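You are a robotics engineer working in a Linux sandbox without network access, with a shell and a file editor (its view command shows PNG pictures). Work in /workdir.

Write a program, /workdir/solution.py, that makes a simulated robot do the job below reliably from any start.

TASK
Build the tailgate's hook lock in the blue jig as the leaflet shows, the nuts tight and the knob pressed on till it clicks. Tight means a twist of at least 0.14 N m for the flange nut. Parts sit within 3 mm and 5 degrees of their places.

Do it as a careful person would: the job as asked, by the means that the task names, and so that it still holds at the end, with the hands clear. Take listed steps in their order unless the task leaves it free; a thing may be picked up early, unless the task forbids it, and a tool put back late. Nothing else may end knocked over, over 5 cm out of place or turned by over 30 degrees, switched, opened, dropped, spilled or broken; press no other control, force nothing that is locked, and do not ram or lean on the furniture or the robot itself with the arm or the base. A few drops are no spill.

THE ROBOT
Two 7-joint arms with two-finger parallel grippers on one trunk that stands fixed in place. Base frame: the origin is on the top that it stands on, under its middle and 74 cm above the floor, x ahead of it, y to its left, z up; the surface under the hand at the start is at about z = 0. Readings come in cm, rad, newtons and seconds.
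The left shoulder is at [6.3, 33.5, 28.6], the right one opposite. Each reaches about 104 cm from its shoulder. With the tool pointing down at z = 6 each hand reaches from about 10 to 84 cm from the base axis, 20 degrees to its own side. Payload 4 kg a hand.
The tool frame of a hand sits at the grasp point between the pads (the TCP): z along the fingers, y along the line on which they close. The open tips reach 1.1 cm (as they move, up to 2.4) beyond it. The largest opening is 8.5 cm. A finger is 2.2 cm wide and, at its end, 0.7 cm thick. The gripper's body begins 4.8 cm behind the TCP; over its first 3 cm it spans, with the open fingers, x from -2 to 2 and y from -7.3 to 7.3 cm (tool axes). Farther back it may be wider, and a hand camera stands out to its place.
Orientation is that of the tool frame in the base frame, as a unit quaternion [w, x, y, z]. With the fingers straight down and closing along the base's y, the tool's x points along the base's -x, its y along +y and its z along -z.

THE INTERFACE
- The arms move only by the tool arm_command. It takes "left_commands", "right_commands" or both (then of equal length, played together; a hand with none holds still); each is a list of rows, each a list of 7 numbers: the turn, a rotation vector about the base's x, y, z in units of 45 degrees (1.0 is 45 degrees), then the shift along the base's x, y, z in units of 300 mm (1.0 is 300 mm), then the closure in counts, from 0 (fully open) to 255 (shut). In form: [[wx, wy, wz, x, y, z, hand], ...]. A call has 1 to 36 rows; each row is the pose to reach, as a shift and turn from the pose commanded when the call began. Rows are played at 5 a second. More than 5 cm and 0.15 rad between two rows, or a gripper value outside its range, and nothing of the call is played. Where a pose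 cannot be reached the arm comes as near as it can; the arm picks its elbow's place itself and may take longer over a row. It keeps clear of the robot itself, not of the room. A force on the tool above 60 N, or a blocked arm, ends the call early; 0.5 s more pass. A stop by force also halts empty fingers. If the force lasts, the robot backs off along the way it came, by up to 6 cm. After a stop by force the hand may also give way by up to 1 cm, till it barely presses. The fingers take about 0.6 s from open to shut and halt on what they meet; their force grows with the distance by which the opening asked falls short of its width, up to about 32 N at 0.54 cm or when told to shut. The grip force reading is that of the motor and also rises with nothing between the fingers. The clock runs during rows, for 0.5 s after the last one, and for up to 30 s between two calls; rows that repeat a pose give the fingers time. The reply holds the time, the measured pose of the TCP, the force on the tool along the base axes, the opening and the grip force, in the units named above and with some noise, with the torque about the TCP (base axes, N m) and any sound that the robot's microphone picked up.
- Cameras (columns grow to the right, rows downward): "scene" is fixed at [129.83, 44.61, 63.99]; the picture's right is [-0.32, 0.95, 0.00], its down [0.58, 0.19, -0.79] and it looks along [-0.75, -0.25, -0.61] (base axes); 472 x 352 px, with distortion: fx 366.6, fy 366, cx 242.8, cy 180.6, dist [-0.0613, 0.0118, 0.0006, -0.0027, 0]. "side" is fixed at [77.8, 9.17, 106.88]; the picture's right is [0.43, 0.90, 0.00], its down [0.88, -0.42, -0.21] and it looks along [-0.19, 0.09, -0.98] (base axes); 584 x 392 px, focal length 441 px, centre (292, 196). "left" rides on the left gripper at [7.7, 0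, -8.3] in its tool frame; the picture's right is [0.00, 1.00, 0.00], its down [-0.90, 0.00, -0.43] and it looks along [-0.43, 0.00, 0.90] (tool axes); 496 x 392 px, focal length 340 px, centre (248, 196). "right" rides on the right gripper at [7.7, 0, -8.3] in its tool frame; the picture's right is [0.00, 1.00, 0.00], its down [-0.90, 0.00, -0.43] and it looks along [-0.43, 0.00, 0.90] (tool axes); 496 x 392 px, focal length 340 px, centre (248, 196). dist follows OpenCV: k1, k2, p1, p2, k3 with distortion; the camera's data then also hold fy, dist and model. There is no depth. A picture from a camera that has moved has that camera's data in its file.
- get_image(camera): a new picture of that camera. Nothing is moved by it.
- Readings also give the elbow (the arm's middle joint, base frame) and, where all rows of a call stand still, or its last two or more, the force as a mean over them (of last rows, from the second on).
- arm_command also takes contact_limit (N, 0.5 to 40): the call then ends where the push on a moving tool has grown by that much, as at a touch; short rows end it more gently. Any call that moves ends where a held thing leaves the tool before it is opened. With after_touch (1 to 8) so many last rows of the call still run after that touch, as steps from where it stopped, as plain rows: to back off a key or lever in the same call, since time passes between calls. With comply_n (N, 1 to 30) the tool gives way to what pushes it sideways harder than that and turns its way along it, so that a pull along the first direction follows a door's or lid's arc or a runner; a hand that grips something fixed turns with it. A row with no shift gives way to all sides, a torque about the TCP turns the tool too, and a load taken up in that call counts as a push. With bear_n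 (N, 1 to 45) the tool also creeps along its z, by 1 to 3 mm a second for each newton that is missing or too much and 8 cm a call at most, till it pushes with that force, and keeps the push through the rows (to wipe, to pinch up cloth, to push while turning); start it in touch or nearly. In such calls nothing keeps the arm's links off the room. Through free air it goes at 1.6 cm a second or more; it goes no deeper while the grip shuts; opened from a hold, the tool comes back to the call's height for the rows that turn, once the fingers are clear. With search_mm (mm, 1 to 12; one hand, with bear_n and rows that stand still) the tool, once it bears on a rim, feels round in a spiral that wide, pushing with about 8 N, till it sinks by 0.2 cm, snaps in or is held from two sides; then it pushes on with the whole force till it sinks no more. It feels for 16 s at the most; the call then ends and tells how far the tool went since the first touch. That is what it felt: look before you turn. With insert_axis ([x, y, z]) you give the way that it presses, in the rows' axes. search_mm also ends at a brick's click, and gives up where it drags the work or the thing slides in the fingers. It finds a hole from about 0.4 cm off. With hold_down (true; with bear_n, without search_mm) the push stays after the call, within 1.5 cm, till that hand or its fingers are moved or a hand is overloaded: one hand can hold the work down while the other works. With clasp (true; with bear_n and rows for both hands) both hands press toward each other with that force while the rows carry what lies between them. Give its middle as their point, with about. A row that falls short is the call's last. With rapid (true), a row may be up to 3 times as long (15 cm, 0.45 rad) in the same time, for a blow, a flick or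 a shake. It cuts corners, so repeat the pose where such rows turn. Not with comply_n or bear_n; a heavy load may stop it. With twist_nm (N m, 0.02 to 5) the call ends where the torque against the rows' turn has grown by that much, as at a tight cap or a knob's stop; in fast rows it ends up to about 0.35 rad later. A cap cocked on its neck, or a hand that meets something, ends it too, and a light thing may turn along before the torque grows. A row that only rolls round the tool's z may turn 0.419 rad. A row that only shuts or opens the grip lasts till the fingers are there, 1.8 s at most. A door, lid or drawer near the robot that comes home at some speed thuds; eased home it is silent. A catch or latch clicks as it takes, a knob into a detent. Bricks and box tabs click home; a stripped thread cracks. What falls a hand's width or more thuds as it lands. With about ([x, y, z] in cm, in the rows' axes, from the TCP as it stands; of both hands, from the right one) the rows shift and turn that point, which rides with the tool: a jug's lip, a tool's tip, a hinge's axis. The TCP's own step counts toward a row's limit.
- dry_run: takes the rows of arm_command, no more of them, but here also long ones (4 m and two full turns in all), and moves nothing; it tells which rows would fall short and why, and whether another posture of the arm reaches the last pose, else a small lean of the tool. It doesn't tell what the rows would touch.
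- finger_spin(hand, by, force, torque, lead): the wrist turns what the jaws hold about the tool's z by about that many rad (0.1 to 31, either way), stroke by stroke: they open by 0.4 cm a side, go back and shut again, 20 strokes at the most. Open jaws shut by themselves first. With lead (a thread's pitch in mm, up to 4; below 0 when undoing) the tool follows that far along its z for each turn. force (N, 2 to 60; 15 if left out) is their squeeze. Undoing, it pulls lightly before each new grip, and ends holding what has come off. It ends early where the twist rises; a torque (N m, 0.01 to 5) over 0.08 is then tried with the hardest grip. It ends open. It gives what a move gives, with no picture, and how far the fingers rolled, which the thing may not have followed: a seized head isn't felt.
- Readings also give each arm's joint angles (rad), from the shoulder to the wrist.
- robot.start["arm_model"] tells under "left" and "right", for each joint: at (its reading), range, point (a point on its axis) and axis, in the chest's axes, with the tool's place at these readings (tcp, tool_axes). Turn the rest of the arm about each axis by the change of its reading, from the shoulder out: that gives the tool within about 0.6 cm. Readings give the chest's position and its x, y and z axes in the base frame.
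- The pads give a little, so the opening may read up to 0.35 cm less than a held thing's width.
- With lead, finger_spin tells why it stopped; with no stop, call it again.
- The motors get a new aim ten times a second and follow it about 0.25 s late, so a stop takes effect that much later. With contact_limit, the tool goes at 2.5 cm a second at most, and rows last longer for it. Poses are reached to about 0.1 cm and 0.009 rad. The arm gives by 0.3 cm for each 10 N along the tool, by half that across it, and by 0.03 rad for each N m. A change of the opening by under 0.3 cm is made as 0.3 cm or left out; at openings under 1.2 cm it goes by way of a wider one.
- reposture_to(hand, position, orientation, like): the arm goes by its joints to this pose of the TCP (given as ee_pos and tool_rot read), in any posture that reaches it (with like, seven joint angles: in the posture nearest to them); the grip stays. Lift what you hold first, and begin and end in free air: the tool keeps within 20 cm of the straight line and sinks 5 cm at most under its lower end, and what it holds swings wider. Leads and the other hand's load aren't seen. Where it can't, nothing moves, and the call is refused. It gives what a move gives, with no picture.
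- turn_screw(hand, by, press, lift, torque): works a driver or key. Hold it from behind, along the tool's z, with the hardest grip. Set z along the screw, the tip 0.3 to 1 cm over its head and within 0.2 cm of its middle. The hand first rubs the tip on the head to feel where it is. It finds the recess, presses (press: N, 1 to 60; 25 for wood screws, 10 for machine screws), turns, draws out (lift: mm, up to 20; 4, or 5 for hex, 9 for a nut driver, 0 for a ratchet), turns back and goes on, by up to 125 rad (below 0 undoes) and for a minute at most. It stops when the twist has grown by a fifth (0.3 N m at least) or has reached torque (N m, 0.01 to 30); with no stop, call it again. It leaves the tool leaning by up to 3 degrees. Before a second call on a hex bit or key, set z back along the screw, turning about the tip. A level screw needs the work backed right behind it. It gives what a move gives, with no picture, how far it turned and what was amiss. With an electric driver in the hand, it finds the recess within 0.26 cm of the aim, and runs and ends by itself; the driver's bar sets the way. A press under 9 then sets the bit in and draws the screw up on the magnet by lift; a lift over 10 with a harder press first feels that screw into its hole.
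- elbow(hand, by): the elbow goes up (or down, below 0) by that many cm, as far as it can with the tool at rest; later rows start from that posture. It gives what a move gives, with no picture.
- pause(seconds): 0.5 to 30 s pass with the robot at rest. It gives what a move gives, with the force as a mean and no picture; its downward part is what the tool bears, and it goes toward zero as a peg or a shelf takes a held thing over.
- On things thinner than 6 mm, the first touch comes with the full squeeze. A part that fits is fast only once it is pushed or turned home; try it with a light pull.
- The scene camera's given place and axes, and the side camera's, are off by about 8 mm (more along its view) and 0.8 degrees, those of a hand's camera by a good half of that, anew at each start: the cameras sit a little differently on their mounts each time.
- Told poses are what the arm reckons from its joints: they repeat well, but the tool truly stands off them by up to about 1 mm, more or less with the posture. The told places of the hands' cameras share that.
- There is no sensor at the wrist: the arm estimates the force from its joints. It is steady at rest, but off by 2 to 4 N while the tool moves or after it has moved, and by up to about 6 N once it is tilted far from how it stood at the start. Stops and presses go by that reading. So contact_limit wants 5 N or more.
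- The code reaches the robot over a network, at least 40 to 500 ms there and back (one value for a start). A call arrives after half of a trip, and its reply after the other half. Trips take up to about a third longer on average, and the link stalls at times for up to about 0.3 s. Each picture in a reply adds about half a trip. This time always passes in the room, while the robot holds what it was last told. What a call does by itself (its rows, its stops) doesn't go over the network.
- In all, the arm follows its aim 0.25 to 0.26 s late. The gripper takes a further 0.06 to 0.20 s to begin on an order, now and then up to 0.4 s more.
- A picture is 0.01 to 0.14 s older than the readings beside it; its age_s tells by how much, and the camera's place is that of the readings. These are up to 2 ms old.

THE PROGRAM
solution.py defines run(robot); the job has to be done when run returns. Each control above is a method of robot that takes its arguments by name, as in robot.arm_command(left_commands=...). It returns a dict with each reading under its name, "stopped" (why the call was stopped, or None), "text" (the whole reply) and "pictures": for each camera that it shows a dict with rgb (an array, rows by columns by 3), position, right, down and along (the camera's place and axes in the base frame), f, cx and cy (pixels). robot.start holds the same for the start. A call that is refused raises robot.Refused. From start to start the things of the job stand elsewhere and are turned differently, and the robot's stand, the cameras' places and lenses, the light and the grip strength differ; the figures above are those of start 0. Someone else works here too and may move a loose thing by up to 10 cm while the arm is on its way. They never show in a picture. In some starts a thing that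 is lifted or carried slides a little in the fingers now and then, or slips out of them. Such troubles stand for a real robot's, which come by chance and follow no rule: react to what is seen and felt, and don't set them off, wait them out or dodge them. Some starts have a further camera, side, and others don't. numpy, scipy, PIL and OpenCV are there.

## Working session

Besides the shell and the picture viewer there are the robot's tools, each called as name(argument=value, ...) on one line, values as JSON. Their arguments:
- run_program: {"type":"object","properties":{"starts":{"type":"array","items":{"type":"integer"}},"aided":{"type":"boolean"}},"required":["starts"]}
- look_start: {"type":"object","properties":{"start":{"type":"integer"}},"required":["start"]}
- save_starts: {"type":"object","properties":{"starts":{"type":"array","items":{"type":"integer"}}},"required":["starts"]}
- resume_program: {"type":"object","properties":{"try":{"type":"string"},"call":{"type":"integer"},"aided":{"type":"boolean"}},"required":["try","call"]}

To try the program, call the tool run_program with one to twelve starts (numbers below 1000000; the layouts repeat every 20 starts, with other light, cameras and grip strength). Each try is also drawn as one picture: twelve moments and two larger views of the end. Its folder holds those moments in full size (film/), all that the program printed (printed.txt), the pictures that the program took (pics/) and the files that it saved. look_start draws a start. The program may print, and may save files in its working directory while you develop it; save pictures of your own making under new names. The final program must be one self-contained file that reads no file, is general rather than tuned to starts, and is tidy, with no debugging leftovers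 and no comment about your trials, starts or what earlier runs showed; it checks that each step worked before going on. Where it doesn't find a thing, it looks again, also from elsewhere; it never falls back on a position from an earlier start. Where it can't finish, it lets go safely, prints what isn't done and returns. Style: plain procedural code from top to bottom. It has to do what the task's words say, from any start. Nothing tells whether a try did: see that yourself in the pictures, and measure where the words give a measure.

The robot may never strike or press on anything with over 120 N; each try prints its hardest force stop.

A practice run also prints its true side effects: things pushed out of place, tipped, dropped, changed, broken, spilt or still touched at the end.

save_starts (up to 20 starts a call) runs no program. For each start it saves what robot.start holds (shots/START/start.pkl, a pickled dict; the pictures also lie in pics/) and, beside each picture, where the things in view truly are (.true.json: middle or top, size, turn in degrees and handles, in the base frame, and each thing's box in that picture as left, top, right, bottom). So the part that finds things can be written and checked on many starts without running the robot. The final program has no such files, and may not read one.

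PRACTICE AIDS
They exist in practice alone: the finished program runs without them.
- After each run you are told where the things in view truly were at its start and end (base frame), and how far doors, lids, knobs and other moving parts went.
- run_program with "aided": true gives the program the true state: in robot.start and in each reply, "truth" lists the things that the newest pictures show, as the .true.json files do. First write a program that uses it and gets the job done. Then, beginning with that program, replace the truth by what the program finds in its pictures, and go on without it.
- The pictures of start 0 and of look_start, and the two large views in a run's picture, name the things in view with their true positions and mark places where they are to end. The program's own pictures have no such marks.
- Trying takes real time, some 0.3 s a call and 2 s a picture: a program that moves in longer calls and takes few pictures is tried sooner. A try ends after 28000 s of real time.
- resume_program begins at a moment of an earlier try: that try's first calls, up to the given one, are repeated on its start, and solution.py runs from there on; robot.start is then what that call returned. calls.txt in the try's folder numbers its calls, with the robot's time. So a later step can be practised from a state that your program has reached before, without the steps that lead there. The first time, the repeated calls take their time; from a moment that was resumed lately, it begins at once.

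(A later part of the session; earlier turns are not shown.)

```bash
cd /workdir && cat src/c_see.py src/d_arm.py
```

```text
# ---------------------------------------------------------------- Matching shapes to pictures

def project(view, points):
    local = apply(inv(view.camera), points)
    return local[..., :2] / np.maximum(local[..., 2:], 0.1) * view.focal + view.centre


def in_picture(view, pixels, border=3):
    return ((pixels > border) & (pixels < np.array(view.image.shape[1::-1]) - 1 - border)).all(-1)


def sample(image, pixels):
    return cv2.remap(image, pixels.astype(np.float32), None, cv2.INTER_CUBIC,
                     borderMode=cv2.BORDER_REPLICATE)


def solids(body, pose):
    """The planes of a placed body's pieces, each set with a ball that holds the piece."""
    return [(planes @ inv(pose), apply(pose, piece.mean(0)), norm(piece - piece.mean(0), axis=1).max())
            for planes, piece in zip(body.planes, body.pieces)]


def hidden(points, eye, blockers):
    """Which points a blocker hides from the eye."""
    covered, ray = np.zeros(len(points), bool), unit(points - eye)
    for planes, middle, radius in blockers:
        along = ray @ (middle - eye)
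        near = np.flatnonzero(~covered & ((middle - eye) @ (middle - eye) - along ** 2 < radius ** 2))
        if len(near):
            here = points[near] @ planes[:, :3].T + planes[:, 3] + 0.015
            there = planes[:, :3] @ eye + planes[:, 3] + 0.015
            cut = here / np.where(here == there, 1e-9, here - there)
            covered[near] = (~((here > 0) & (there > 0)).any(1)
                             & (np.where(here > 0, cut, 0).max(1) < np.where(there > 0, cut, 1).min(1)))
    return covered


def visible(body, pose, view, rows, blockers):
    """Of rows that begin with a point and a direction on a body, those in view, in the base frame."""
    points, directions = apply(pose, rows[:, 0]), rows[:, 1] @ pose[:3, :3].T
    seen = in_picture(view, project(view, points))
    seen[seen] = ~hidden(points[seen], view.camera[:3, 3], [*view.blockers, *solids(body, pose), *blockers])
    return points[seen], directions[seen]


def contour(body, eye):
    """The edges that show from an eye in the body's frame: its silhouette and its sharp creases."""
    points, _, first, second = body.edges.transpose(1, 0, 2)
    front, back = (((eye - points) * normal).sum(1) > 0 for normal in (first, second))
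    return body.edges[(front != back) | (front & ((first * second).sum(1) < 0.8))]


def outline(body, pose, view, blockers=()):
    return visible(body, pose, view, contour(body, apply(inv(pose), view.camera[:3, 3])), blockers)


def contrast(step, level):
    """The strength of a colour step; a change of hue counts for more than one of shade."""
    shade = step.mean(-1, keepdims=True)
    return np.sqrt(shade[..., 0] ** 2 + 4 * ((step - shade) ** 2).mean(-1)) / (level + 20)


def seek_edges(view, points, directions, reach):
    """Seeks an edge within reach pixels across each point.

    Gives how far off it is, how a shift of the point changes that, and how clear the edge is.
    """
    if not len(points):
        return np.zeros(0), np.zeros((0, 3)), np.zeros(0)
    pixels = project(view, points)
    along = unit(project(view, points + 0.01 * directions) - pixels)
    across = np.c_[-along[:, 1], along[:, 0]]
    steps = np.arange(-reach - 1.5, reach + 1.6, 0.5)
    lines = pixels[:, None] + steps[:, None] * across[:, None]
    profile = sum(sample(view.image, lines + k * along[:, None]) for k in (-1, 0, 1)) / 3
    strength = contrast(profile[:, 2:] - profile[:, :-2], profile.mean((1, 2))[:, None])
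    peaks = (strength[:, 1:-1] >= strength[:, :-2]) & (strength[:, 1:-1] > strength[:, 2:])
    best = np.argmax(peaks * np.minimum(strength[:, 1:-1], 0.15) * np.exp(-(steps[2:-2] / reach) ** 2), 1)
    row = np.arange(len(points))
    before, peak, after = strength[row, best], strength[row, best + 1], strength[row, best + 2]
    offset = steps[2:-2][best] + 0.25 * (before - after) / np.minimum(before - 2 * peak + after, -1e-9)
    found = peaks[row, best] & (peak > 0.025)
    local = apply(inv(view.camera), points)
    slope = np.c_[across, -(across * local[:, :2]).sum(1) / local[:, 2]] * view.focal / local[:, 2:]
    return found * offset, slope @ view.camera[:3, :3].T, found * np.minimum(peak / 0.08, 1)


def solve(slopes, offsets, weights, reach, slack, drift):
    """The step that best explains the offsets, leaves outliers out and keeps the drift in its slack."""
    step, stiffness = np.zeros(len(slack)), 1 / np.square(slack)
    for scale in np.geomspace(reach, max(0.45, reach / 6), 8):
        pull = slopes.T * weights / (1 + ((offsets - slopes @ step) / scale) ** 2)
        step = np.linalg.solve(pull @ slopes + np.diag(stiffness), pull @ offsets - stiffness * drift)
    return step


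def fit(parts, views, pivot, slack, blockers=(), reaches=(4, 3, 2, 1.5)):
    """The motion that brings the outlines of parts, as (body, pose), onto the edges in the views.

    The slack tells how freely they may shift along the pivot's axes and turn about them.
    """
    step, motion = np.zeros(6), np.eye(4)
    for reach in reaches:
        found, moved = [], [(body, motion @ pose) for body, pose in parts]
        each_other = [solid for part in moved for solid in solids(*part)] if len(parts) > 1 else []
        for view in views:
            outlines = [outline(*part, view, [*blockers, *each_other]) for part in moved]
            points, directions = (np.vstack(column) for column in zip(*outlines))
            offset, slope, weight = seek_edges(view, points, directions, reach)
            slope = slope @ pivot[:3, :3]
            found.append(np.c_[slope, np.cross(apply(inv(pivot), points) - step[:3], slope), offset, weight])
        found = np.vstack(found)
        step += solve(found[:, :6], found[:, 6], found[:, 7], reach, slack, step)
        motion = pivot @ frame(step[:3], rot(step[3:])) @ inv(pivot)
    return motion


def support(body, pose, views, blockers=()):
    """The share of a body's outline that lies on edges in the views."""
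    hits = [np.zeros(1)]
    for view in views:
        offset, _, weight = seek_edges(view, *outline(body, pose, view, blockers), 2)
        hits.append(np.minimum(1, 1.5 * weight) * (abs(offset) < 1.1))
    return np.concatenate(hits).mean()


# ---------------------------------------------------------------- The arm and the hand

UPPER_ARM, FOREARM, WRIST = 42.08, 31.43, 30.95
LOWEST = np.array([-1.7, -2.2, -3.05, 0.04, -1.55, -2.0, -2.92])  # the joints' ranges, as far as they are used
HIGHEST = np.array([1.7, 2.2, 3.05, 2.53, 1.55, 2.0, 2.92])
HALF_TURN = np.diag([-1.0, -1.0, 1.0])
MOUNT = frame((7.7, 0, -8.35), about(2, np.pi / 2) @ about(0, np.radians(-25.5)))  # the hand camera
OPEN = 8.5


def shoulder():
    return np.array([6.0, 33.0 * S.side, 28.57])


def joints_for(poses):
    """Joint angles with the elbow straight up, and how far they stay inside their limits."""
    arm = poses[..., :3, 3] - WRIST * poses[..., :3, 2] - shoulder()
    span, swing = norm(arm, axis=-1), np.arctan2(arm[..., 1], arm[..., 0])
    bend = np.arccos(np.clip((span ** 2 - UPPER_ARM ** 2 - FOREARM ** 2) / (2 * UPPER_ARM * FOREARM), -1, 1))
    pitch = np.arccos(arm[..., 2] / span) - np.arctan2(FOREARM * np.sin(bend), UPPER_ARM + FOREARM * np.cos(bend))
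    rest = about(1, -pitch - bend) @ about(2, -swing) @ poses[..., :3, :3] @ HALF_TURN
    roll = np.arctan(rest[..., 1, 2] / (rest[..., 0, 2] + 1e-12))
    rest = about(2, -roll) @ rest
    nod, spin = np.arctan2(rest[..., 0, 2], rest[..., 2, 2]), np.arctan2(rest[..., 1, 0], rest[..., 1, 1])
    joints = np.stack([-S.side * swing, pitch, 0 * pitch, bend, S.side * roll, nod, S.side * spin], -1)
    margin = np.minimum(joints - LOWEST, HIGHEST - joints) * (1, 1, 1, 3, 1, 1, 1)
    return joints, np.minimum(margin.min(-1), (UPPER_ARM + FOREARM - 0.6 - span) / 6)


def pose_at(joints):
    turn = about(2, -S.side * joints[..., 0]) @ about(1, joints[..., 1])
    place = shoulder() + UPPER_ARM * turn[..., 2]
    turn = turn @ about(2, S.side * joints[..., 2]) @ about(1, joints[..., 3])
    place = place + FOREARM * turn[..., 2]
    turn = turn @ about(2, S.side * joints[..., 4]) @ about(1, joints[..., 5]) @ about(2, S.side * joints[..., 6])
    return frame(place + WRIST * turn[..., 2], turn @ HALF_TURN)


def shoulder_load(poses, weight):
    """The moment in N m that the shoulder bears with a weight in N in the hand; it lifts about 33.5."""
    joints = joints_for(poses)[0]
    outward = unit((poses[..., :3, 3] - WRIST * poses[..., :3, 2] - shoulder()) * (1, 1, 0))
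    upper, fore = np.sin(joints[..., 1]), np.sin(joints[..., 1] + joints[..., 3])
    hand = (poses[..., :3, 2] * outward).sum(-1)
    return 20.1 * upper + 9.5 * fore + 3.04 * hand + weight * (UPPER_ARM * upper + FOREARM * fore + WRIST * hand) / 100


def attitude(yaw, lean):
    """The tool pointing down with its camera towards yaw; a lean lifts the camera's side."""
    return about(2, yaw) @ about(1, -np.asarray(lean)) @ np.diag([1.0, -1.0, -1.0])


def tip_at(opening):
    """How far the finger tips reach beyond the TCP."""
    return np.sqrt(5.75 ** 2 - (opening / 2 - 0.57) ** 2) - 3.3


def finger_solids(opening):
    """The fingers as they block the hand camera's view, in the tool frame."""
    tip, y = tip_at(opening), opening / 2
    finger = [box(-1.2, 1.2, y - 0.06, y + 0.8, tip - 3.8, tip + 0.1), box(-1.05, 1.05, y + 0.1, y + 1.5, tip - 4, tip - 0.5),
              np.vstack([box(-1.5, 1.5, y, y + 1.7, tip - 5, tip - 3.6), box(-1.7, 1.7, y, y + 3.2, tip - 5.6, tip - 4.3),
                         box(-2, 2, 0.6, 7.3, -9.5, -7.6)])]
    pieces = [piece * (1, side, 1) for piece in finger for side in (1, -1)]
    return SimpleNamespace(pieces=pieces, planes=[planes_of(piece) for piece in pieces])


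def hand_balls(opening):
    """The hand as rows of (x, y, z, radius) in the tool frame."""
    tip, y = tip_at(opening), opening / 2
    balls = [(x, y + out, tip - back, 0) for x in np.linspace(-1.1, 1.1, 5) for out in (0, 0.7) for back in (0, 0.7, 1.5, 2.5, 3.5)]
    balls += [(x, y + 1.35, tip - back, 0) for x in (-0.9, 0, 0.9) for back in (0.65, 1.5, 2.5, 3.5)]
    knuckle = np.array([y + 2.3, tip - 5.2])
    links = [*np.linspace((y + 0.9, tip - 4.5), knuckle, 3), *np.linspace(knuckle, (y / 3 + 5.2, -8.4), 4)[1:]]
    balls += [(x, *link, 0.95) for x in (-0.8, 0.8) for link in links]
    balls += [(x, across, -6.2, 1.4) for x in (-0.8, 0.8) for across in (0.7, 2.1)]
    balls += [(5.5, 3.2, -16.3, 2.8)]
    balls = np.array(balls)
    body = [(0, 0, -z, 4.6) for z in (11, 14, 18, 22, 26)] + [(0, 0, -WRIST, 5.5)]
    return np.vstack([balls, balls * (1, -1, 1, 1), body, [(8.3, 0, -10.4, 2.4), (5, 0, -11.5, 1.5), (-4.5, 0, -10.7, 2.9), (5.5, 0, -16.3, 2.8)]])


def own_solids():
    """The robot's mast and pedestals, and the room that the resting arm takes."""
    pieces = [lathe([(5.5, 0), (5.5, 8)]), box(-10, 8.6, -3.6, 3.6, 7.5, 13), lathe([(3, 0), (3, 90)], count=12),
              lathe([(5, 0), (5, 36)], 6, 33 * S.side, 16), box(-20, 70, -60, -21, 0, 90) * (1, S.side, 1)]
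    return solids(SimpleNamespace(pieces=pieces, planes=[planes_of(piece) for piece in pieces]), np.eye(4))


def obstacles(*but):
    """Solids of all that stands about, but for the given things."""
    return S.own + [solid for thing in S.things if not any(thing is other for other in (S.held, *but))
                    for solid in solids(S.shapes[thing.kind], thing.pose)]


def clearance(poses, balls, around, most=2.0):
    """For each pose, the least gap between the balls and the solids around; the table is left out."""
    points = apply(poses, balls[:, :3])
    gaps, radii = np.full(points.shape[:2], most), np.broadcast_to(balls[:, 3], points.shape[:2])
    low, high = points.min(0) - balls[:, 3:], points.max(0) + balls[:, 3:]
    for planes, middle, radius in around:
        which = np.flatnonzero(norm(np.clip(middle, low, high) - middle, axis=1) < radius + most)
        if len(which):
            pose, ball = np.nonzero(norm(points[:, which] - middle, axis=2) < radius + most + balls[which, 3])
            near = (pose, which[ball])
            gaps[near] = np.minimum(gaps[near], -depth_in(planes, points[near]) - radii[near])
    return gaps.min(1)


def lowest(poses, balls):
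    return (poses[:, 2, :3] @ balls[:, :3].T + poses[:, 2, 3:] - balls[:, 3]).min(1)


def moving_balls():
    """The hand as it is now, with what it holds."""
    balls = hand_balls(opening())
    if S.held is None:
        return balls
    points = apply(S.grip, S.shapes[S.held.kind].edges[::4, 0])
    return np.vstack([balls, np.c_[points, np.zeros(len(points))]])


def free_room(poses):
    """The gap from the hand and its load to anything, the table included."""
    balls = moving_balls()
    return np.minimum(clearance(poses, balls, obstacles()), lowest(poses, balls) - S.table)


# ---------------------------------------------------------------- Moving

def reading(name):
    return np.array(S.reply[f"{S.hand}_{name}"], float)


def tool():
    return frame(reading("ee_pos"), Rotation.from_quat(np.roll(reading("tool_rot"), -1)).as_matrix())


def opening():
    return float(np.clip(reading("opening"), 0, OPEN))


def counts(width):
    return int(np.clip(round((8.55 - width) / 0.0337), 0, 255))


def take(reply):
    """Keeps the reply to a move; tells whether the move ran to its end."""
    S.reply = reply
    S.aim = tool()
    S.clicked |= "snap" in reply["text"] or "click" in reply["text"]
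    if S.held is not None and (opening() < 0.3 * S.width or "left the tool" in (reply["stopped"] or "")):
        raise Slipped
    return not reply["stopped"]


def play(steps, **options):
    """Plays rows, each a shift and a turn from the present aim; tells whether the tool got to their end."""
    rows = [[*map(float, step[3:] / (np.pi / 4)), *map(float, step[:3] / 30), S.closure] for step in steps]
    aim = nudged(S.aim, steps[-1])
    try:
        ran = take(S.robot.arm_command(**{f"{S.hand}_commands": rows}, **options))
    except S.robot.Refused:
        return False
    if not ran or "bear_n" in options:
        return ran
    error = change(aim, tool())
    if norm(error[:3]) < 0.3 and norm(error[3:]) < 0.03:
        S.aim = nudged(aim, 0.3 * error)  # the joints move in steps, so the tool scatters round its aim
    return norm(error[:3]) < 1 and norm(error[3:]) < 0.1


def glide(goal, stride=3.0, **options):
    """Moves the tool in a straight line, by at most stride a row; tells whether it got there."""
    while True:
        step = change(S.aim, goal)
        rows = int(max(norm(step[:3]) / stride, norm(step[3:]) / 0.12)) + 1
        if not play([step * k / rows for k in range(1, min(rows, 36) + 1)], **options):
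            return False
        if rows <= 36:
            return True


def set_fingers(width):
    if counts(width) != S.closure:
        S.closure = counts(width)
        play(np.zeros((2, 6)))


def swing(joints):
    """Goes by the joints to a posture, in halves where the whole way is refused."""
    now, goal = reading("joint angles"), pose_at(joints)
    try:
        return take(S.robot.reposture_to(
            hand=S.hand, position=goal[:3, 3].tolist(), like=np.clip(joints, LOWEST, HIGHEST).tolist(),
            orientation=np.roll(Rotation.from_matrix(goal[:3, :3]).as_quat(), 1).tolist()))
    except S.robot.Refused:
        return abs(joints - now).max() > 0.3 and swing((now + joints) / 2) and swing(joints)


def route(start, now, goal):
    """The lowest clear way to a pose: up, across by the joints, and down. Gives its corners, or None."""
    needed = min(1.2, *(free_room(np.array([start, goal])) - 0.1))
    for height in min(start[2, 3], goal[2, 3]) + np.array([0, 3, 6, 10, 15, 21, 28]):
        ends = np.array([raised(pose, max(0, height - pose[2, 3])) for pose in (start, goal)])
        upright = np.array([np.linspace(pose, end, 8) for pose, end in zip((start, goal), ends)])
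        (rising, sinking), margin = joints_for(upright)
        if margin[1].min() < 0 or margin[0].min() < min(0, margin[0, 0]) - 0.05:
            continue
        if max(abs(np.diff(joints, axis=0)).max() for joints in (rising, sinking)) > 0.5:
            continue
        across = free_room(pose_at(np.linspace(now + rising[-1] - rising[0], sinking[-1], 25)))
        if (across[3:-3].min() > 1 and across.min() > needed - 0.3
                and free_room(np.vstack(upright)).min() > min(needed, 0.2) - 0.2):
            return ends
    return None


def travel(goal, detour=True):
    """Takes the tool to a pose without touching anything; tells whether it got there."""
    start, now = tool(), reading("joint angles")
    step = change(start, goal)
    shift, turn = norm(step[:3]), norm(step[3:])
    alike = abs(joints_for(goal)[0] - now).max() < 1.4 and abs(now[2]) < 0.3
    if (shift < 8 and turn < 0.45) or (shift < 14 and turn < 1.3 and alike):
        line = np.array([nudged(start, share * step) for share in np.linspace(0, 1, 12)])
        room = free_room(line)
        if room.min() > min(1.0, room[0] - 0.1, room[-1] - 0.1) and joints_for(line)[1].min() > 0:
            return glide(goal)
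    ends = route(start, now, goal)
    if ends is None:
        return detour and travel(S.home, False) and travel(goal, False)
    if ends[0][2, 3] > start[2, 3] + 0.1 and not glide(ends[0]):
        return False
    return swing(joints_for(ends[1])[0]) and (ends[1][2, 3] < goal[2, 3] + 0.1 or glide(goal))
```

```bash
cd /workdir && cat src/e_look.py src/f_find.py
```

```text
# ---------------------------------------------------------------- Colours

# Bounds on log(red / green), log(blue / green) and log(green), each less that of the table's wood.
COLOURS = {
    "steel": ((-0.32, 0.1, -1.1), (-0.04, 0.47, 9)),
    "grey": ((-0.32, 0.1, -9), (0.06, 0.5, 0.05)),
    "black": ((-0.38, 0.0, -9), (0.1, 0.55, -0.3)),
    "white": ((-0.38, 0.1, 0.1), (-0.04, 0.52, 9)),
    "gold": ((-0.2, -9, -1.6), (0.45, -0.26, 9)),
    "brown": ((0.08, -0.5, -2), (0.45, -0.06, 9)),
    "blue": ((-1.2, 0.46, -1.2), (-0.28, 1.2, 9)),
    "red": ((0.5, -0.5, -9), (9, 0.6, 9)),
    "green": ((-9, -0.6, -9), (-0.45, 0.42, 9)),
}


def tints(image):
    red, green, blue = np.moveaxis(np.log(np.maximum(image, 0) + 4), -1, 0)
    return np.stack([red - green, blue - green, green], -1)


def table_grid(step):
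    return np.stack(np.meshgrid(np.arange(15, 95, step), np.arange(-38, 38, step), 0.0), -1).reshape(-1, 3)


def wood_tint(views):
    found = []
    for view in views:
        pixels = project(view, table_grid(1.0))
        column, row = pixels[in_picture(view, pixels)].T.astype(int)
        found.append(tints(view.image[row, column]))
    found = np.vstack(found)
    return np.median(found[(found[:, 1] < -0.15) & (found[:, 2] > 3.3)], 0)


def coloured(view, colour):
    low, high = COLOURS[colour]
    tint = tints(view.image) - view.wood
    return ((tint > low) & (tint < high)).all(-1)


def find_by_colour(colour, corners, views, poses):
    """The pose at which a four-cornered face has the colour along its border and nothing beside it has."""
    middle = corners.mean(0)
    border = np.linspace(corners, np.roll(corners, 1, 0), 13)[1:-1].reshape(-1, 3)
    inward = unit(middle - (corners + np.roll(corners, 1, 0)) / 2)
    step = np.tile(inward, (11, 1)) * 0.6
    points, sign = apply(poses, np.vstack([border + step, border - step])), np.repeat([1, -1], len(border))
    score = np.zeros(len(poses))
    for view in views:
        mask = cv2.GaussianBlur(coloured(view, colour).astype(np.float32), (0, 0), 1)
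        pixels = project(view, points)
        seen = in_picture(view, pixels)
        pixels = np.where(seen[..., None], pixels + 0.5, 0).astype(int)
        score += (seen * (mask[pixels[..., 1], pixels[..., 0]] - 0.5)) @ sign
    return poses[np.argmax(score)], score.max() / len(border)


def pose_grid(xs, ys, yaws):
    x, y, yaw = (values.ravel() for values in np.meshgrid(xs, ys, yaws))
    return frame(np.c_[x, y, np.full(len(x), S.table)], about(2, yaw))


def poses_round(pose, reach, turn, count=9):
    span = np.linspace(-1, 1, count)
    return pose_grid(pose[0, 3] + reach * span, pose[1, 3] + reach * span, yaw_of(pose) + turn * span)


# ---------------------------------------------------------------- Taking pictures

def make_view(picture):
    """A picture without its lens's distortion, with the camera's pose as told."""
    centre, focal = np.array([picture["cx"], picture["cy"]]) - 0.5, picture["f"]
    rgb = picture["rgb"]
    if "dist" in picture:
        lens, ideal = (np.array([[focal, 0, centre[0]], [0, fy, centre[1]], [0, 0, 1]]) for fy in (picture.get("fy", focal), focal))
        rgb = cv2.undistort(rgb, lens, np.array(picture["dist"], float), None, ideal)
    axes = Rotation.from_matrix(np.c_[picture["right"], picture["down"], picture["along"]]).as_matrix()
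    return SimpleNamespace(image=cv2.GaussianBlur(rgb.astype(np.float32), (0, 0), 0.6), focal=focal, centre=centre,
                           camera=frame(picture["position"], axes), blockers=[])


def snap():
    """A picture from the hand camera."""
    view = make_view(S.robot.get_image(camera=S.hand)["pictures"][S.hand])
    S.slips.append(change(view.camera, tool() @ MOUNT))  # the camera's told pose is off by a steady amount
    view.told, view.opening, view.wood = view.camera, opening(), S.wood
    return placed(view)


def placed(view):
    view.tool = nudged(view.told, np.median(S.slips, 0)) @ inv(MOUNT)
    view.camera = view.tool @ S.mount
    view.blockers = solids(finger_solids(view.opening), view.tool)
    return view


def cheapest(costs, extra_cost, batch=60):
    """The index with the least cost, and that cost; extra_cost is dear and is asked for as few as can be."""
    order, best, least = np.argsort(costs), None, np.inf
    for first in range(0, len(order), batch):
        group = order[first:first + batch]
        group = group[costs[group] < least]
        if not len(group):
            break
        total = costs[group] + extra_cost(group)
        if total.min() < least:
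            best, least = group[np.argmin(total)], total.min()
    return best, least


def strain(margin):
    """The cost of a posture near the joints' limits."""
    return np.where(margin > 0.06, 8 * np.maximum(0, 0.4 - margin) ** 2, np.inf)


def joint_distance(joints, others):
    return norm((joints - others) * (1.5, 1.5, 1, 1.5, 1, 1, 0.7), axis=-1)


def look_at(point, distance, like=None, unlike=(), subject=None, slant=0.25):
    """Takes a picture of a point, from a posture near the pose like and from other sides than the views unlike."""
    yaw, lean, aside, stretch = (values.ravel() for values in np.meshgrid(
        np.arange(24) * np.pi / 12, np.radians([-40, -27, -14, 0, 13, 26, 40, 55]), (-0.2, 0, 0.2), (1, 1.3, 1.7)))
    turn = attitude(yaw, lean)
    if like is not None:
        turn[lean == 0] = about(2, wrap(yaw[lean == 0]) / 3) @ like[:3, :3]
    ray = np.einsum("nij,nj->ni", turn @ S.mount[:3, :3], unit(np.c_[aside, 0 * aside - 0.08, 0 * aside + 1]))
    eyes = point - ray * distance * stretch[:, None]
    poses = frame(eyes - turn @ S.mount[:3, 3], turn)
    joints, margin = joints_for(poses)
    wanted = reading("joint angles") if like is None else joints_for(like)[0]
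    steep = np.arccos(-ray[:, 2])
    costs = (strain(margin) + joint_distance(joints, wanted) * (0.4 if like is None else 1) + 0.15 * joint_distance(joints, reading("joint angles"))
             + 2 * np.maximum(0, steep - slant) ** 2 + 1.5 * (stretch - 1) + abs(aside))
    for view in unlike:
        costs += 12 * np.maximum(0, 0.36 - norm(ray - unit(point - view.camera[:3, 3]), axis=1))
    blockers = obstacles(subject)

    def in_the_way(group):
        covered = [hidden(point[None] + 0.3 * UP, eye, blockers)[0] for eye in eyes[group]]
        return np.where(free_room(poses[group]) > 1.2, 3.0 * np.array(covered), np.inf)

    best, _ = cheapest(costs, in_the_way, 20)
    return [snap()] if best is not None and travel(poses[best]) else []


# ---------------------------------------------------------------- Setting up

def new_thing(kind, pose, match=1.0):
    thing = SimpleNamespace(kind=kind, pose=pose, match=match, built=False, failed=[])
    S.things.append(thing)
    return thing


def find_roughly(thing, colour, corners, views, poses=None):
    """Places a thing by the colour of a four-cornered face, at or near its known pose; tells whether it was seen."""
    if poses is not None:
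        thing.pose = find_by_colour(colour, corners, views, poses)[0]
    for reach, turn in ((5, 0.15), (1.2, 0.04), (0.3, 0.01)):
        thing.pose, score = find_by_colour(colour, corners, views, poses_round(thing.pose, reach, turn, 13))
    return score > 0.25


def find_jig(views, poses=None):
    return find_roughly(S.jig, "blue", box(-15, 15, -6.8, 6.8, 0, 1)[[1, 5, 7, 3]], views, poses)


def find_leaflet(views, poses=None):
    return find_roughly(S.leaflet, "white", S.shapes["leaflet"].corners[[0, 4, 6, 2]], views, poses)


def plain_views(pictures):
    """Views with their cameras' poses as told, each with the wood's tint as it shows there."""
    views = [make_view(picture) for picture in pictures.values()]
    for view in views:
        view.wood = wood_tint([view])
    return views


def rest_other_arm():
    """Lifts the idle arm over the leaflet and draws it back to its own side; tells whether it got there."""
    S.hand = "right" if S.side > 0 else "left"
    S.aim = start = tool()
    for place in ((*start[:2, 3], 38), (46, -27 * S.side, 43)):
        glide(frame(place, start[:3, :3]))
    rested = tool()[1, 3] * S.side < -24
    S.hand = "left" if S.side > 0 else "right"
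    S.aim = tool()
    return rested


def pad_shape(width):
    tip, y = tip_at(width) + 0.02, width / 2 + 0.04
    pad = slab([(x, z, 0.5) for x in (-0.6, 0.6) for z in (tip - 0.5, tip - 3.25)], y, y + 0.67)[:, [0, 2, 1]]
    pads = shape([pad, pad * (1, -1, 1)], spacing=0.15)
    pads.edges = pads.edges[pads.edges[:, 0, 2] > tip - 2.6]
    return pads


def calibrate(views):
    """Finds how the hand camera sits on its mount, from the jig's edges and the finger pads."""
    pads, plate = pad_shape(views[0].opening), shape([box(-15, 15, -6.8, 6.8, 0.98, 1)], spacing=0.5)
    slack = (5, 5, 0.1, 1e-5, 1e-5, 0.1, 0.3, 0.3, 0.3, 0.01, 0.01, 0.01)
    masks = [[cv2.GaussianBlur(np.repeat(200 * mask[..., None], 3, 2).astype(np.float32), (0, 0), 1)
              for mask in (coloured(view, "blue"), coloured(view, "black"))] for view in views]
    for reach in (20, 12, 7, 4, 3, 2, 1.5, 1.5):
        found = []
        for view, (blue, black) in zip(views, masks):
            placed(view)
            rough = reach > 3
            outer = SimpleNamespace(**{**vars(view), "image": blue if rough else view.image})
            points, directions = outline(plate if rough else S.shapes["jig"], S.jig.pose, outer)
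            offset, slope, weight = seek_edges(outer, points, directions, reach)
            lever = np.cross(points - view.camera[:3, 3], slope)
            found.append(np.c_[slope, np.cross(points - S.jig.pose[:3, 3], slope), -slope @ view.tool[:3, :3], -lever @ view.tool[:3, :3], offset, weight])
            inner = SimpleNamespace(**{**vars(view), "image": black if rough else view.image, "camera": S.mount, "blockers": []})
            rows = contour(pads, S.mount[:3, 3])
            rows = rows[np.einsum("nd,nkd->nk", S.mount[:3, 3] - rows[:, 0], rows[:, 2:]).min(1) < 0]
            points, directions = visible(pads, np.eye(4), inner, rows, ())
            offset, slope, weight = seek_edges(inner, points, directions, reach)
            found.append(np.c_[0 * slope, 0 * slope, -slope, -np.cross(points - S.mount[:3, 3], slope), offset, 0.3 * weight])
        found = np.vstack(found)
        drift = np.r_[0, 0, S.jig.pose[2, 3], 0, 0, 0, change(MOUNT, S.mount)]
        step = solve(found[:, :12], found[:, 12], found[:, 13], reach, slack, drift)
        S.jig.pose, S.mount = nudged(S.jig.pose, step[:6]), nudged(S.mount, step[6:])
        if reach == 4:
            turned = [S.jig.pose, S.jig.pose @ flat(0, 0, 0, np.pi)]
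            S.jig.pose = max(turned, key=lambda pose: support(S.shapes["jig"], pose, views))
    S.table = S.jig.pose[2, 3]
    return support(S.shapes["jig"], S.jig.pose, [placed(view) for view in views]) > 0.5


def view_jig():
    """Pictures of the jig from all round, near and far."""
    views, middle = [], S.jig.pose[:3, 3]
    outward = np.arctan2(*(middle - shoulder())[1::-1])
    for along, yaw, lean, distance in ((-9, -135, 5, 21), (9, -90, 0, 28), (9, -45, 25, 19), (0, 0, 25, 36),
                                       (-8, 0, -10, 24), (-9, 45, 20, 19), (0, 90, 30, 30), (9, 135, 5, 21)):
        turn = attitude(outward + np.radians(yaw), np.radians(lean))
        eye = middle + (along, 0, 1) - turn @ MOUNT[:3, 2] * distance
        pose = frame(eye - turn @ MOUNT[:3, 3], turn)
        if joints_for(pose)[1] > 0.06 and free_room(pose[None])[0] > 1.5 and travel(pose):
            views.append(snap())
    return views


def table_side():
    """The middle of the table's working side, and its reach in x and y."""
    return (51, 12 * S.side), (57, 32)


def view_table(shift=0.0):
    """Pictures that cover the table on the jig's side."""
    spots = [(96, 30), (88, 18), (96, 6), (82, -2), (70, 10), (76, 30), (54, 30), (48, 6), (30, 28), (26, 4), (14, -4), (4, 14),
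             (10, 22), (16, 34)]
    return [view for x, y in spots for view in look_at(np.array([x + shift, (y - shift) * S.side, S.table]), 33)]


# ---------------------------------------------------------------- Finding the loose parts

CELL = 0.15  # of the maps in which outlines are sought

# For each kind: its colour, how many there are, its turns of symmetry (0 if round), and how it may rest,
# as (height of its origin, tilt); the usual way comes first.
KINDS = {
    "back plate": ("steel", 1, 1, [(0, 0)]),
    "cover plate": ("steel", 1, 1, [(0, 0)]),
    "hook": ("gold", 1, 1, [(0, 0)]),
    "lever": ("grey", 1, 1, [(0, 0)]),
    "link bar": ("steel", 1, 2, [(0, 0)]),
    "pin block": ("brown", 1, 2, [(0, 0)]),
    "washer stand": ("brown", 1, 2, [(0, 0)]),
    "knob": ("red", 1, 0, [(0, 0), (0.95, 1.35), (3.3, np.pi)]),
    "safety pin": ("green", 1, 0, [(0.3, 1.41), (5.8, np.pi)]),
    "washer": ("gold", 2, 0, [(1.2, 0), (0, 0)]),
    "buffer": ("grey", 1, 0, [(0, 0), (1.09, np.pi / 2)]),
    "bush": ("gold", 2, 0, [(0, 0), (0.79, np.pi / 2)]),
    "collar": ("steel", 2, 0, [(0, 0), (1.25, np.pi / 2)]),
    "nut": ("steel", 3, 6, [(0, 0), (1.1, 1.76), (1.4, np.pi)]),
    "link pin": ("steel", 2, 0, [(2.5, 0), (0.79, np.pi / 2), (2.7, np.pi)]),
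}
HOLDERS = {"link pin": "pin block", "washer": "washer stand"}


def part_of(thing):
    return S.shapes[thing.kind], thing.pose


def middle_of(thing):
    corners = S.shapes[thing.kind].corners
    return apply(thing.pose, (corners.min(0) + corners.max(0)) / 2)


def clear_part(view):
    """A mask of the picture's part in which the table shows from near enough."""
    rows, columns = view.image.shape[:2]
    pixels = np.stack(np.meshgrid(np.arange(4, columns, 8), np.arange(4, rows, 8)), -1)
    rays = unit(np.dstack([(pixels - view.centre) / view.focal, np.ones(pixels.shape[:2])])) @ view.camera[:3, :3].T
    eye = view.camera[:3, 3]
    points = eye + rays * ((eye[2] - S.table - 1) / np.maximum(-rays[..., 2:], 0.01))
    blockers = view.blockers + S.own[:-1] + solids(S.shapes["leaflet"], S.leaflet.pose)
    clear = ~hidden(points.reshape(-1, 3), eye, blockers).reshape(rays.shape[:2]) & (rays[..., 2] < -0.5)
    return cv2.resize(cv2.erode(np.float32(clear), np.ones((3, 3)), borderValue=0), (columns, rows))


def edge_map(views, height, corner, size):
    """The edges on a level plane as the views agree on them, each a complex number with its angle doubled."""
    total, weight = np.zeros(size[::-1], np.complex64), 0.7
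    cells = np.array([[CELL, 0, corner[0]], [0, CELL, corner[1]], [0, 0, height], [0, 0, 1]])
    for view in views:
        if not hasattr(view, "layers"):
            logs = np.log(view.image + 20)
            shade = logs.mean(-1, keepdims=True)
            view.layers = np.dstack([1.15 * (logs - shade) + 0.58 * shade, clear_part(view)])
        lens = np.array([[view.focal, 0, view.centre[0]], [0, view.focal, view.centre[1]], [0, 0, 1]])
        plane = cv2.warpPerspective(view.layers, lens @ inv(view.camera)[:3] @ cells, size,
                                    flags=cv2.INTER_LINEAR | cv2.WARP_INVERSE_MAP)
        x, y, wide, high = cv2.boundingRect(np.uint8(plane[..., 3] > 0))
        if wide:
            part = plane[y:y + high, x:x + wide, :3]
            slope = cv2.Sobel(part, -1, 1, 0, scale=1 / 8) + 1j * cv2.Sobel(part, -1, 0, 1, scale=1 / 8)
            tensor = (slope * slope).sum(-1)
            total[y:y + high, x:x + wide] += plane[y:y + high, x:x + wide, 3] * tensor / (abs(tensor) + 0.003)
            weight = weight + plane[..., 3]
    return total / weight


def resting(kind, rest):
    """A part's pose at rest over the base's origin, and the points and directions of its main edges from above."""
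    body, eye = S.shapes[kind], np.array([0.2, 0.1, 300.0])
    pose = frame((0, 0, S.table + rest[0]), about(1, rest[1]) @ about(2, np.pi / 6 * (kind == "nut")))
    rows = contour(body, apply(inv(pose), eye))
    points, directions = apply(pose, rows[:, 0]), rows[:, 1] @ pose[:3, :3].T
    level = (abs(directions[:, 2]) < 0.4) & ~hidden(points, eye, solids(body, pose))
    heights = points[level, 2]
    height = max(heights, key=lambda z: (abs(heights - z) < 0.3).sum() + 0.01 * z)
    level &= abs(points[:, 2] - height) < 0.3 + 1.5 * np.sin(rest[1])
    return pose, points[level], directions[level]


def best_matches(kind, rest, views, middle, reach, count):
    """The poses within reach of a point at which a resting part's outline from above best matches the edges."""
    pose, points, directions = resting(kind, rest)
    corner, size = np.subtract(middle[:2], reach), tuple(2 * fft.next_fast_len(int(r / CELL)) for r in reach)
    edges, cell = edge_map(views, np.median(points[:, 2]), corner, size), CELL
    spots, across, turns = points[:, :2] @ (1, 1j), -(directions[:, :2] @ (1, 1j)) ** 2, KINDS[kind][2]
    if abs(spots).max() > 4:
        edges, cell = 1.3 * (ndimage.uniform_filter(edges, 3)[::2, ::2]), 2 * CELL
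    sweep = 2 * np.pi if 0 < rest[1] < np.pi else 2 * np.pi / turns if turns else 0.01
    spectrum, best, best_yaw = fft.fft2(edges), np.zeros(edges.shape), np.zeros(edges.shape)
    for yaw in np.arange(0, sweep, 1.8 * cell / abs(spots).max()):
        stencil, turned = np.zeros(edges.shape, np.complex64), spots * np.exp(1j * yaw) / cell
        np.add.at(stencil, (np.rint(turned.imag).astype(int), np.rint(turned.real).astype(int)),
                  across * np.exp(2j * yaw) / len(spots))
        score = fft.ifft2(spectrum * fft.fft2(stencil).conj()).real
        best_yaw[score > best] = yaw
        best = np.maximum(best, score)
    row, column = np.nonzero((best == ndimage.maximum_filter(best, 9)) & (best > 0.25))
    order = np.argsort(-best[row, column])[:count]
    return [flat(corner[0] + cell * x, corner[1] + cell * y, 0, best_yaw[y, x]) @ pose
            for y, x in zip(row[order], column[order])]


def colour_share(kind, pose, views, blockers):
    """The share of a part's skin that has its colour in the views."""
    body, hits = S.shapes[kind], [np.zeros(1)]
    rows = body.skin[::max(1, len(body.skin) // 300)]
    if kind == "safety pin":
        rows = rows[rows[:, 0, 2] > 3.9]
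    low, high = COLOURS[KINDS[kind][0]]
    for view in views:
        eye = apply(inv(pose), view.camera[:3, 3])
        points, _ = visible(body, pose, view, rows[(unit(eye - rows[:, 0]) * rows[:, 1]).sum(1) > 0.25], blockers)
        column, row = np.rint(project(view, points)).astype(int).T
        tint = tints(view.image[row, column]) - view.wood
        hits.append(np.where(view.image[row, column].max(1) > 235, 0.5, ((tint > low) & (tint < high)).all(-1)))
    return np.concatenate(hits).mean()


def views_of(point, views, most=4):
    """The nearest few of the views that show a point."""
    showing = [view for view in views if in_picture(view, project(view, point), 10)
               and not hidden(point[None], view.camera[:3, 3], view.blockers + S.own[:-1])[0]]
    return sorted(showing, key=lambda view: norm(view.camera[:3, 3] - point))[:most]


def likeness(kind, pose, views, blockers):
    """How well a part at a pose matches the views in outline and colour."""
    colour = colour_share(kind, pose, views, blockers)
    return support(S.shapes[kind], pose, views, blockers) * min(1, 0.3 + 1.5 * colour) + 0.1 * (kind == "safety pin")


def refit(thing, views, blockers, sink=0.02, fallen=False):
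    """Fits a loose thing to the views, and tells how well it then matches. A fallen one may lean on something."""
    body, middle, axis = S.shapes[thing.kind], frame(middle_of(thing)), thing.pose[:3, 2]
    starts = [(thing.pose, (0.5, 0.5, 0.3 if fallen else sink, 1e-4, 1e-4, 0.2), 0)]
    if abs(axis[2]) > 0.999:
        leans = [frame(0.3 * UP, rot(0.25 * way)) for way in ring(0, 0, 1, 0, 6) if fallen]
    else:
        leans = [np.eye(4)] + [frame(along * axis + 0.5 * UP, rot(tilt * np.cross(UP, axis)))
                               for tilt in (-0.2, 0.2) for along in (-0.5, 0, 0.5)]
    starts += [(middle @ lean @ inv(middle) @ thing.pose, (0.5, 0.5, 0.3, 0.1, 0.1, 0.2), 0.1) for lean in leans]
    thing.match = -1
    for start, slack, doubt in starts:
        if thing.match + doubt < 0.9:
            pose = fit([(body, start)], views, middle, slack, blockers) @ start
            match = likeness(thing.kind, pose, views, blockers) - doubt
            if match > thing.match:
                thing.pose, thing.match = pose, match
    return thing.match


def overlap(thing, other):
    """The share of a thing that lies over or under another."""
    skin = S.shapes[thing.kind].skin[:, 0]
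    points = apply(thing.pose, skin[::max(1, len(skin) // 100)]) * (1, 1, 0) - UP
    return hidden(points, points.mean(0) + 300 * UP, solids(S.shapes[other.kind], other.pose)).mean()


def loose(kind=None):
    return [thing for thing in S.things if thing.kind in KINDS and kind in (None, thing.kind)
            and not thing.built and thing is not S.held]


def missing():
    return [kind for kind in SITES if sum(thing.kind == kind for thing in S.things) < KINDS[kind][1]]


def stands_free(thing, most):
    """Whether a thing's place is not another's, and it has a holder under it if it stands raised."""
    others = [other for other in S.things if other is not S.held]
    shares = [(other.kind == HOLDERS.get(thing.kind), overlap(thing, other)) for other in others]
    needs_holder = thing.kind in HOLDERS and thing.pose[2, 3] > S.table + 1
    return (all(holder or share < most for holder, share in shares)
            and all(norm((middle_of(other) - middle_of(thing))[:2]) > 1.2 for other in others if other.kind in SITES)
            and (not needs_holder or any(holder and share > 0.3 for holder, share in shares))
            and all(overlap(other, thing) < most or HOLDERS.get(other.kind) == thing.kind for other in others))


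def take_stock(views, middle, reach):
    """Adds to the known things what stands in the usual way within reach (in x and y) of a point, large ones first."""
    for kinds in (list(KINDS)[:7], list(KINDS)[7:]):
        blockers, found = obstacles(), []
        for kind in kinds:
            _, count, _, rests = KINDS[kind]
            if sum(thing.kind == kind and thing.built for thing in S.things) == count:
                continue
            for pose in best_matches(kind, rests[0], views, middle, reach, count + 5):
                thing = SimpleNamespace(kind=kind, pose=pose)
                showing = views_of(middle_of(thing), views)
                if showing and colour_share(kind, pose, showing, blockers) > 0.15 and stands_free(thing, 0.75):
                    refit(thing, showing, blockers)
                    found.append(thing)
        for thing in sorted(found, key=lambda thing: -thing.match):
            if thing.match > 0.68 and stands_free(thing, 0.6):
                new_thing(thing.kind, thing.pose, thing.match)


def can_lie_there(thing, slack):
    """Whether a thing touches the table or another thing, and does not lie in any."""
    skin, others = S.shapes[thing.kind].skin, [other for other in S.things if other is not S.held]
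    skin = skin[::max(1, len(skin) // 150)]
    points, core = apply(thing.pose, skin[:, 0]), apply(thing.pose, skin[:, 0] - 0.1 * skin[:, 1]) + slack / 2 * UP
    gap = np.minimum(clearance(frame(points), np.zeros((1, 4)), obstacles()), points[:, 2] - S.table).min()
    buried = np.any([core[:, 2] < S.table] + [inside(S.shapes[other.kind], other.pose, core) for other in others], 0)
    twins = [other for other in others if other.kind == thing.kind and norm(middle_of(other) - middle_of(thing)) < 1]
    return gap < slack and buried.mean() < slack / 2 and not twins


def shown_share(thing, views, blockers):
    """The share of a thing's outline that other things leave in view."""
    shown, whole = (sum(len(outline(*part_of(thing), view, around)[0]) for view in views) for around in (blockers, ()))
    return shown / (whole + 1)


def fallen_ones(kind, views, middle, reach):
    """Whatever may be a part that has fallen, in any way and on anything, the best match first."""
    poses = [pose for height, tilt in KINDS[kind][3] for level in (0, 1.1, 2.3, 3.5, 4.8)
             for pose in best_matches(kind, (height + level, tilt), views, middle, reach, 4 if level else 7)]
    number = len(S.built)
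    if kind == STEPS[number][0]:
        poses += [raised(goal_of(number), height) for height in (0, 1, *STEPS[number][3])]
    blockers, found = obstacles(), []
    for pose in poses:
        thing = SimpleNamespace(kind=kind, pose=pose)
        showing = views_of(middle_of(thing), views)
        if showing and colour_share(kind, pose, showing, blockers) > 0.15 and can_lie_there(thing, 0.6):
            refit(thing, showing, blockers, fallen=True)
            if can_lie_there(thing, 0.3) and shown_share(thing, showing, blockers) > 0.3:
                found.append(thing)
    return sorted(found, key=lambda thing: -thing.match)


def view_round(point, distance, count):
    views = []
    for _ in range(count):
        views += look_at(point, distance, unlike=views, slant=0.45)
    return views


def search(kind, views, middle, reach):
    """Seeks a missing part in views, and looks closer at what may be it; tells whether it was found."""
    take_stock(views, middle, reach)
    seen = []
    for thing in fallen_ones(kind, views, middle, reach) if kind in missing() else []:
        spot, size = middle_of(thing), norm(np.ptp(S.shapes[kind].corners, axis=0))
        if thing.match > 0.3 and len(seen) < 4 and all(norm(spot - other) > 3 for other in seen):
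            seen.append(spot)
            found = fallen_ones(kind, view_round(spot, 17 + size / 2, 3), spot, (4 + size, 4 + size))
            note("closer", kind, thing.match, spot, [(round(t.match, 2), t.pose[:3, 3], t.pose[:3, 2]) for t in found[:3]])
            if found and found[0].match > 0.6:
                new_thing(kind, found[0].pose, found[0].match)
                break
    return kind not in missing()


def forget(thing):
    """Strikes a thing off the known ones, to be sought round its last place."""
    S.things = [other for other in S.things if other is not thing]
    S.lost.append((thing.kind, middle_of(thing)))


def search_lost():
    """Looks for what has gone from its place, round that place first."""
    while S.lost:
        kind, spot = S.lost.pop()
        if kind in missing():
            set_fingers(OPEN)
            spot = np.array([*spot[:2], S.table])
            search(kind, view_round(spot, 30, 3), spot, (24, 24))


def search_table(kind):
    """Looks for a part all over the table, and again from other places; tells whether it was found."""
    set_fingers(OPEN)
    return any(search(kind, view_table(shift), *table_side()) for shift in (5, -3, 1))
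```

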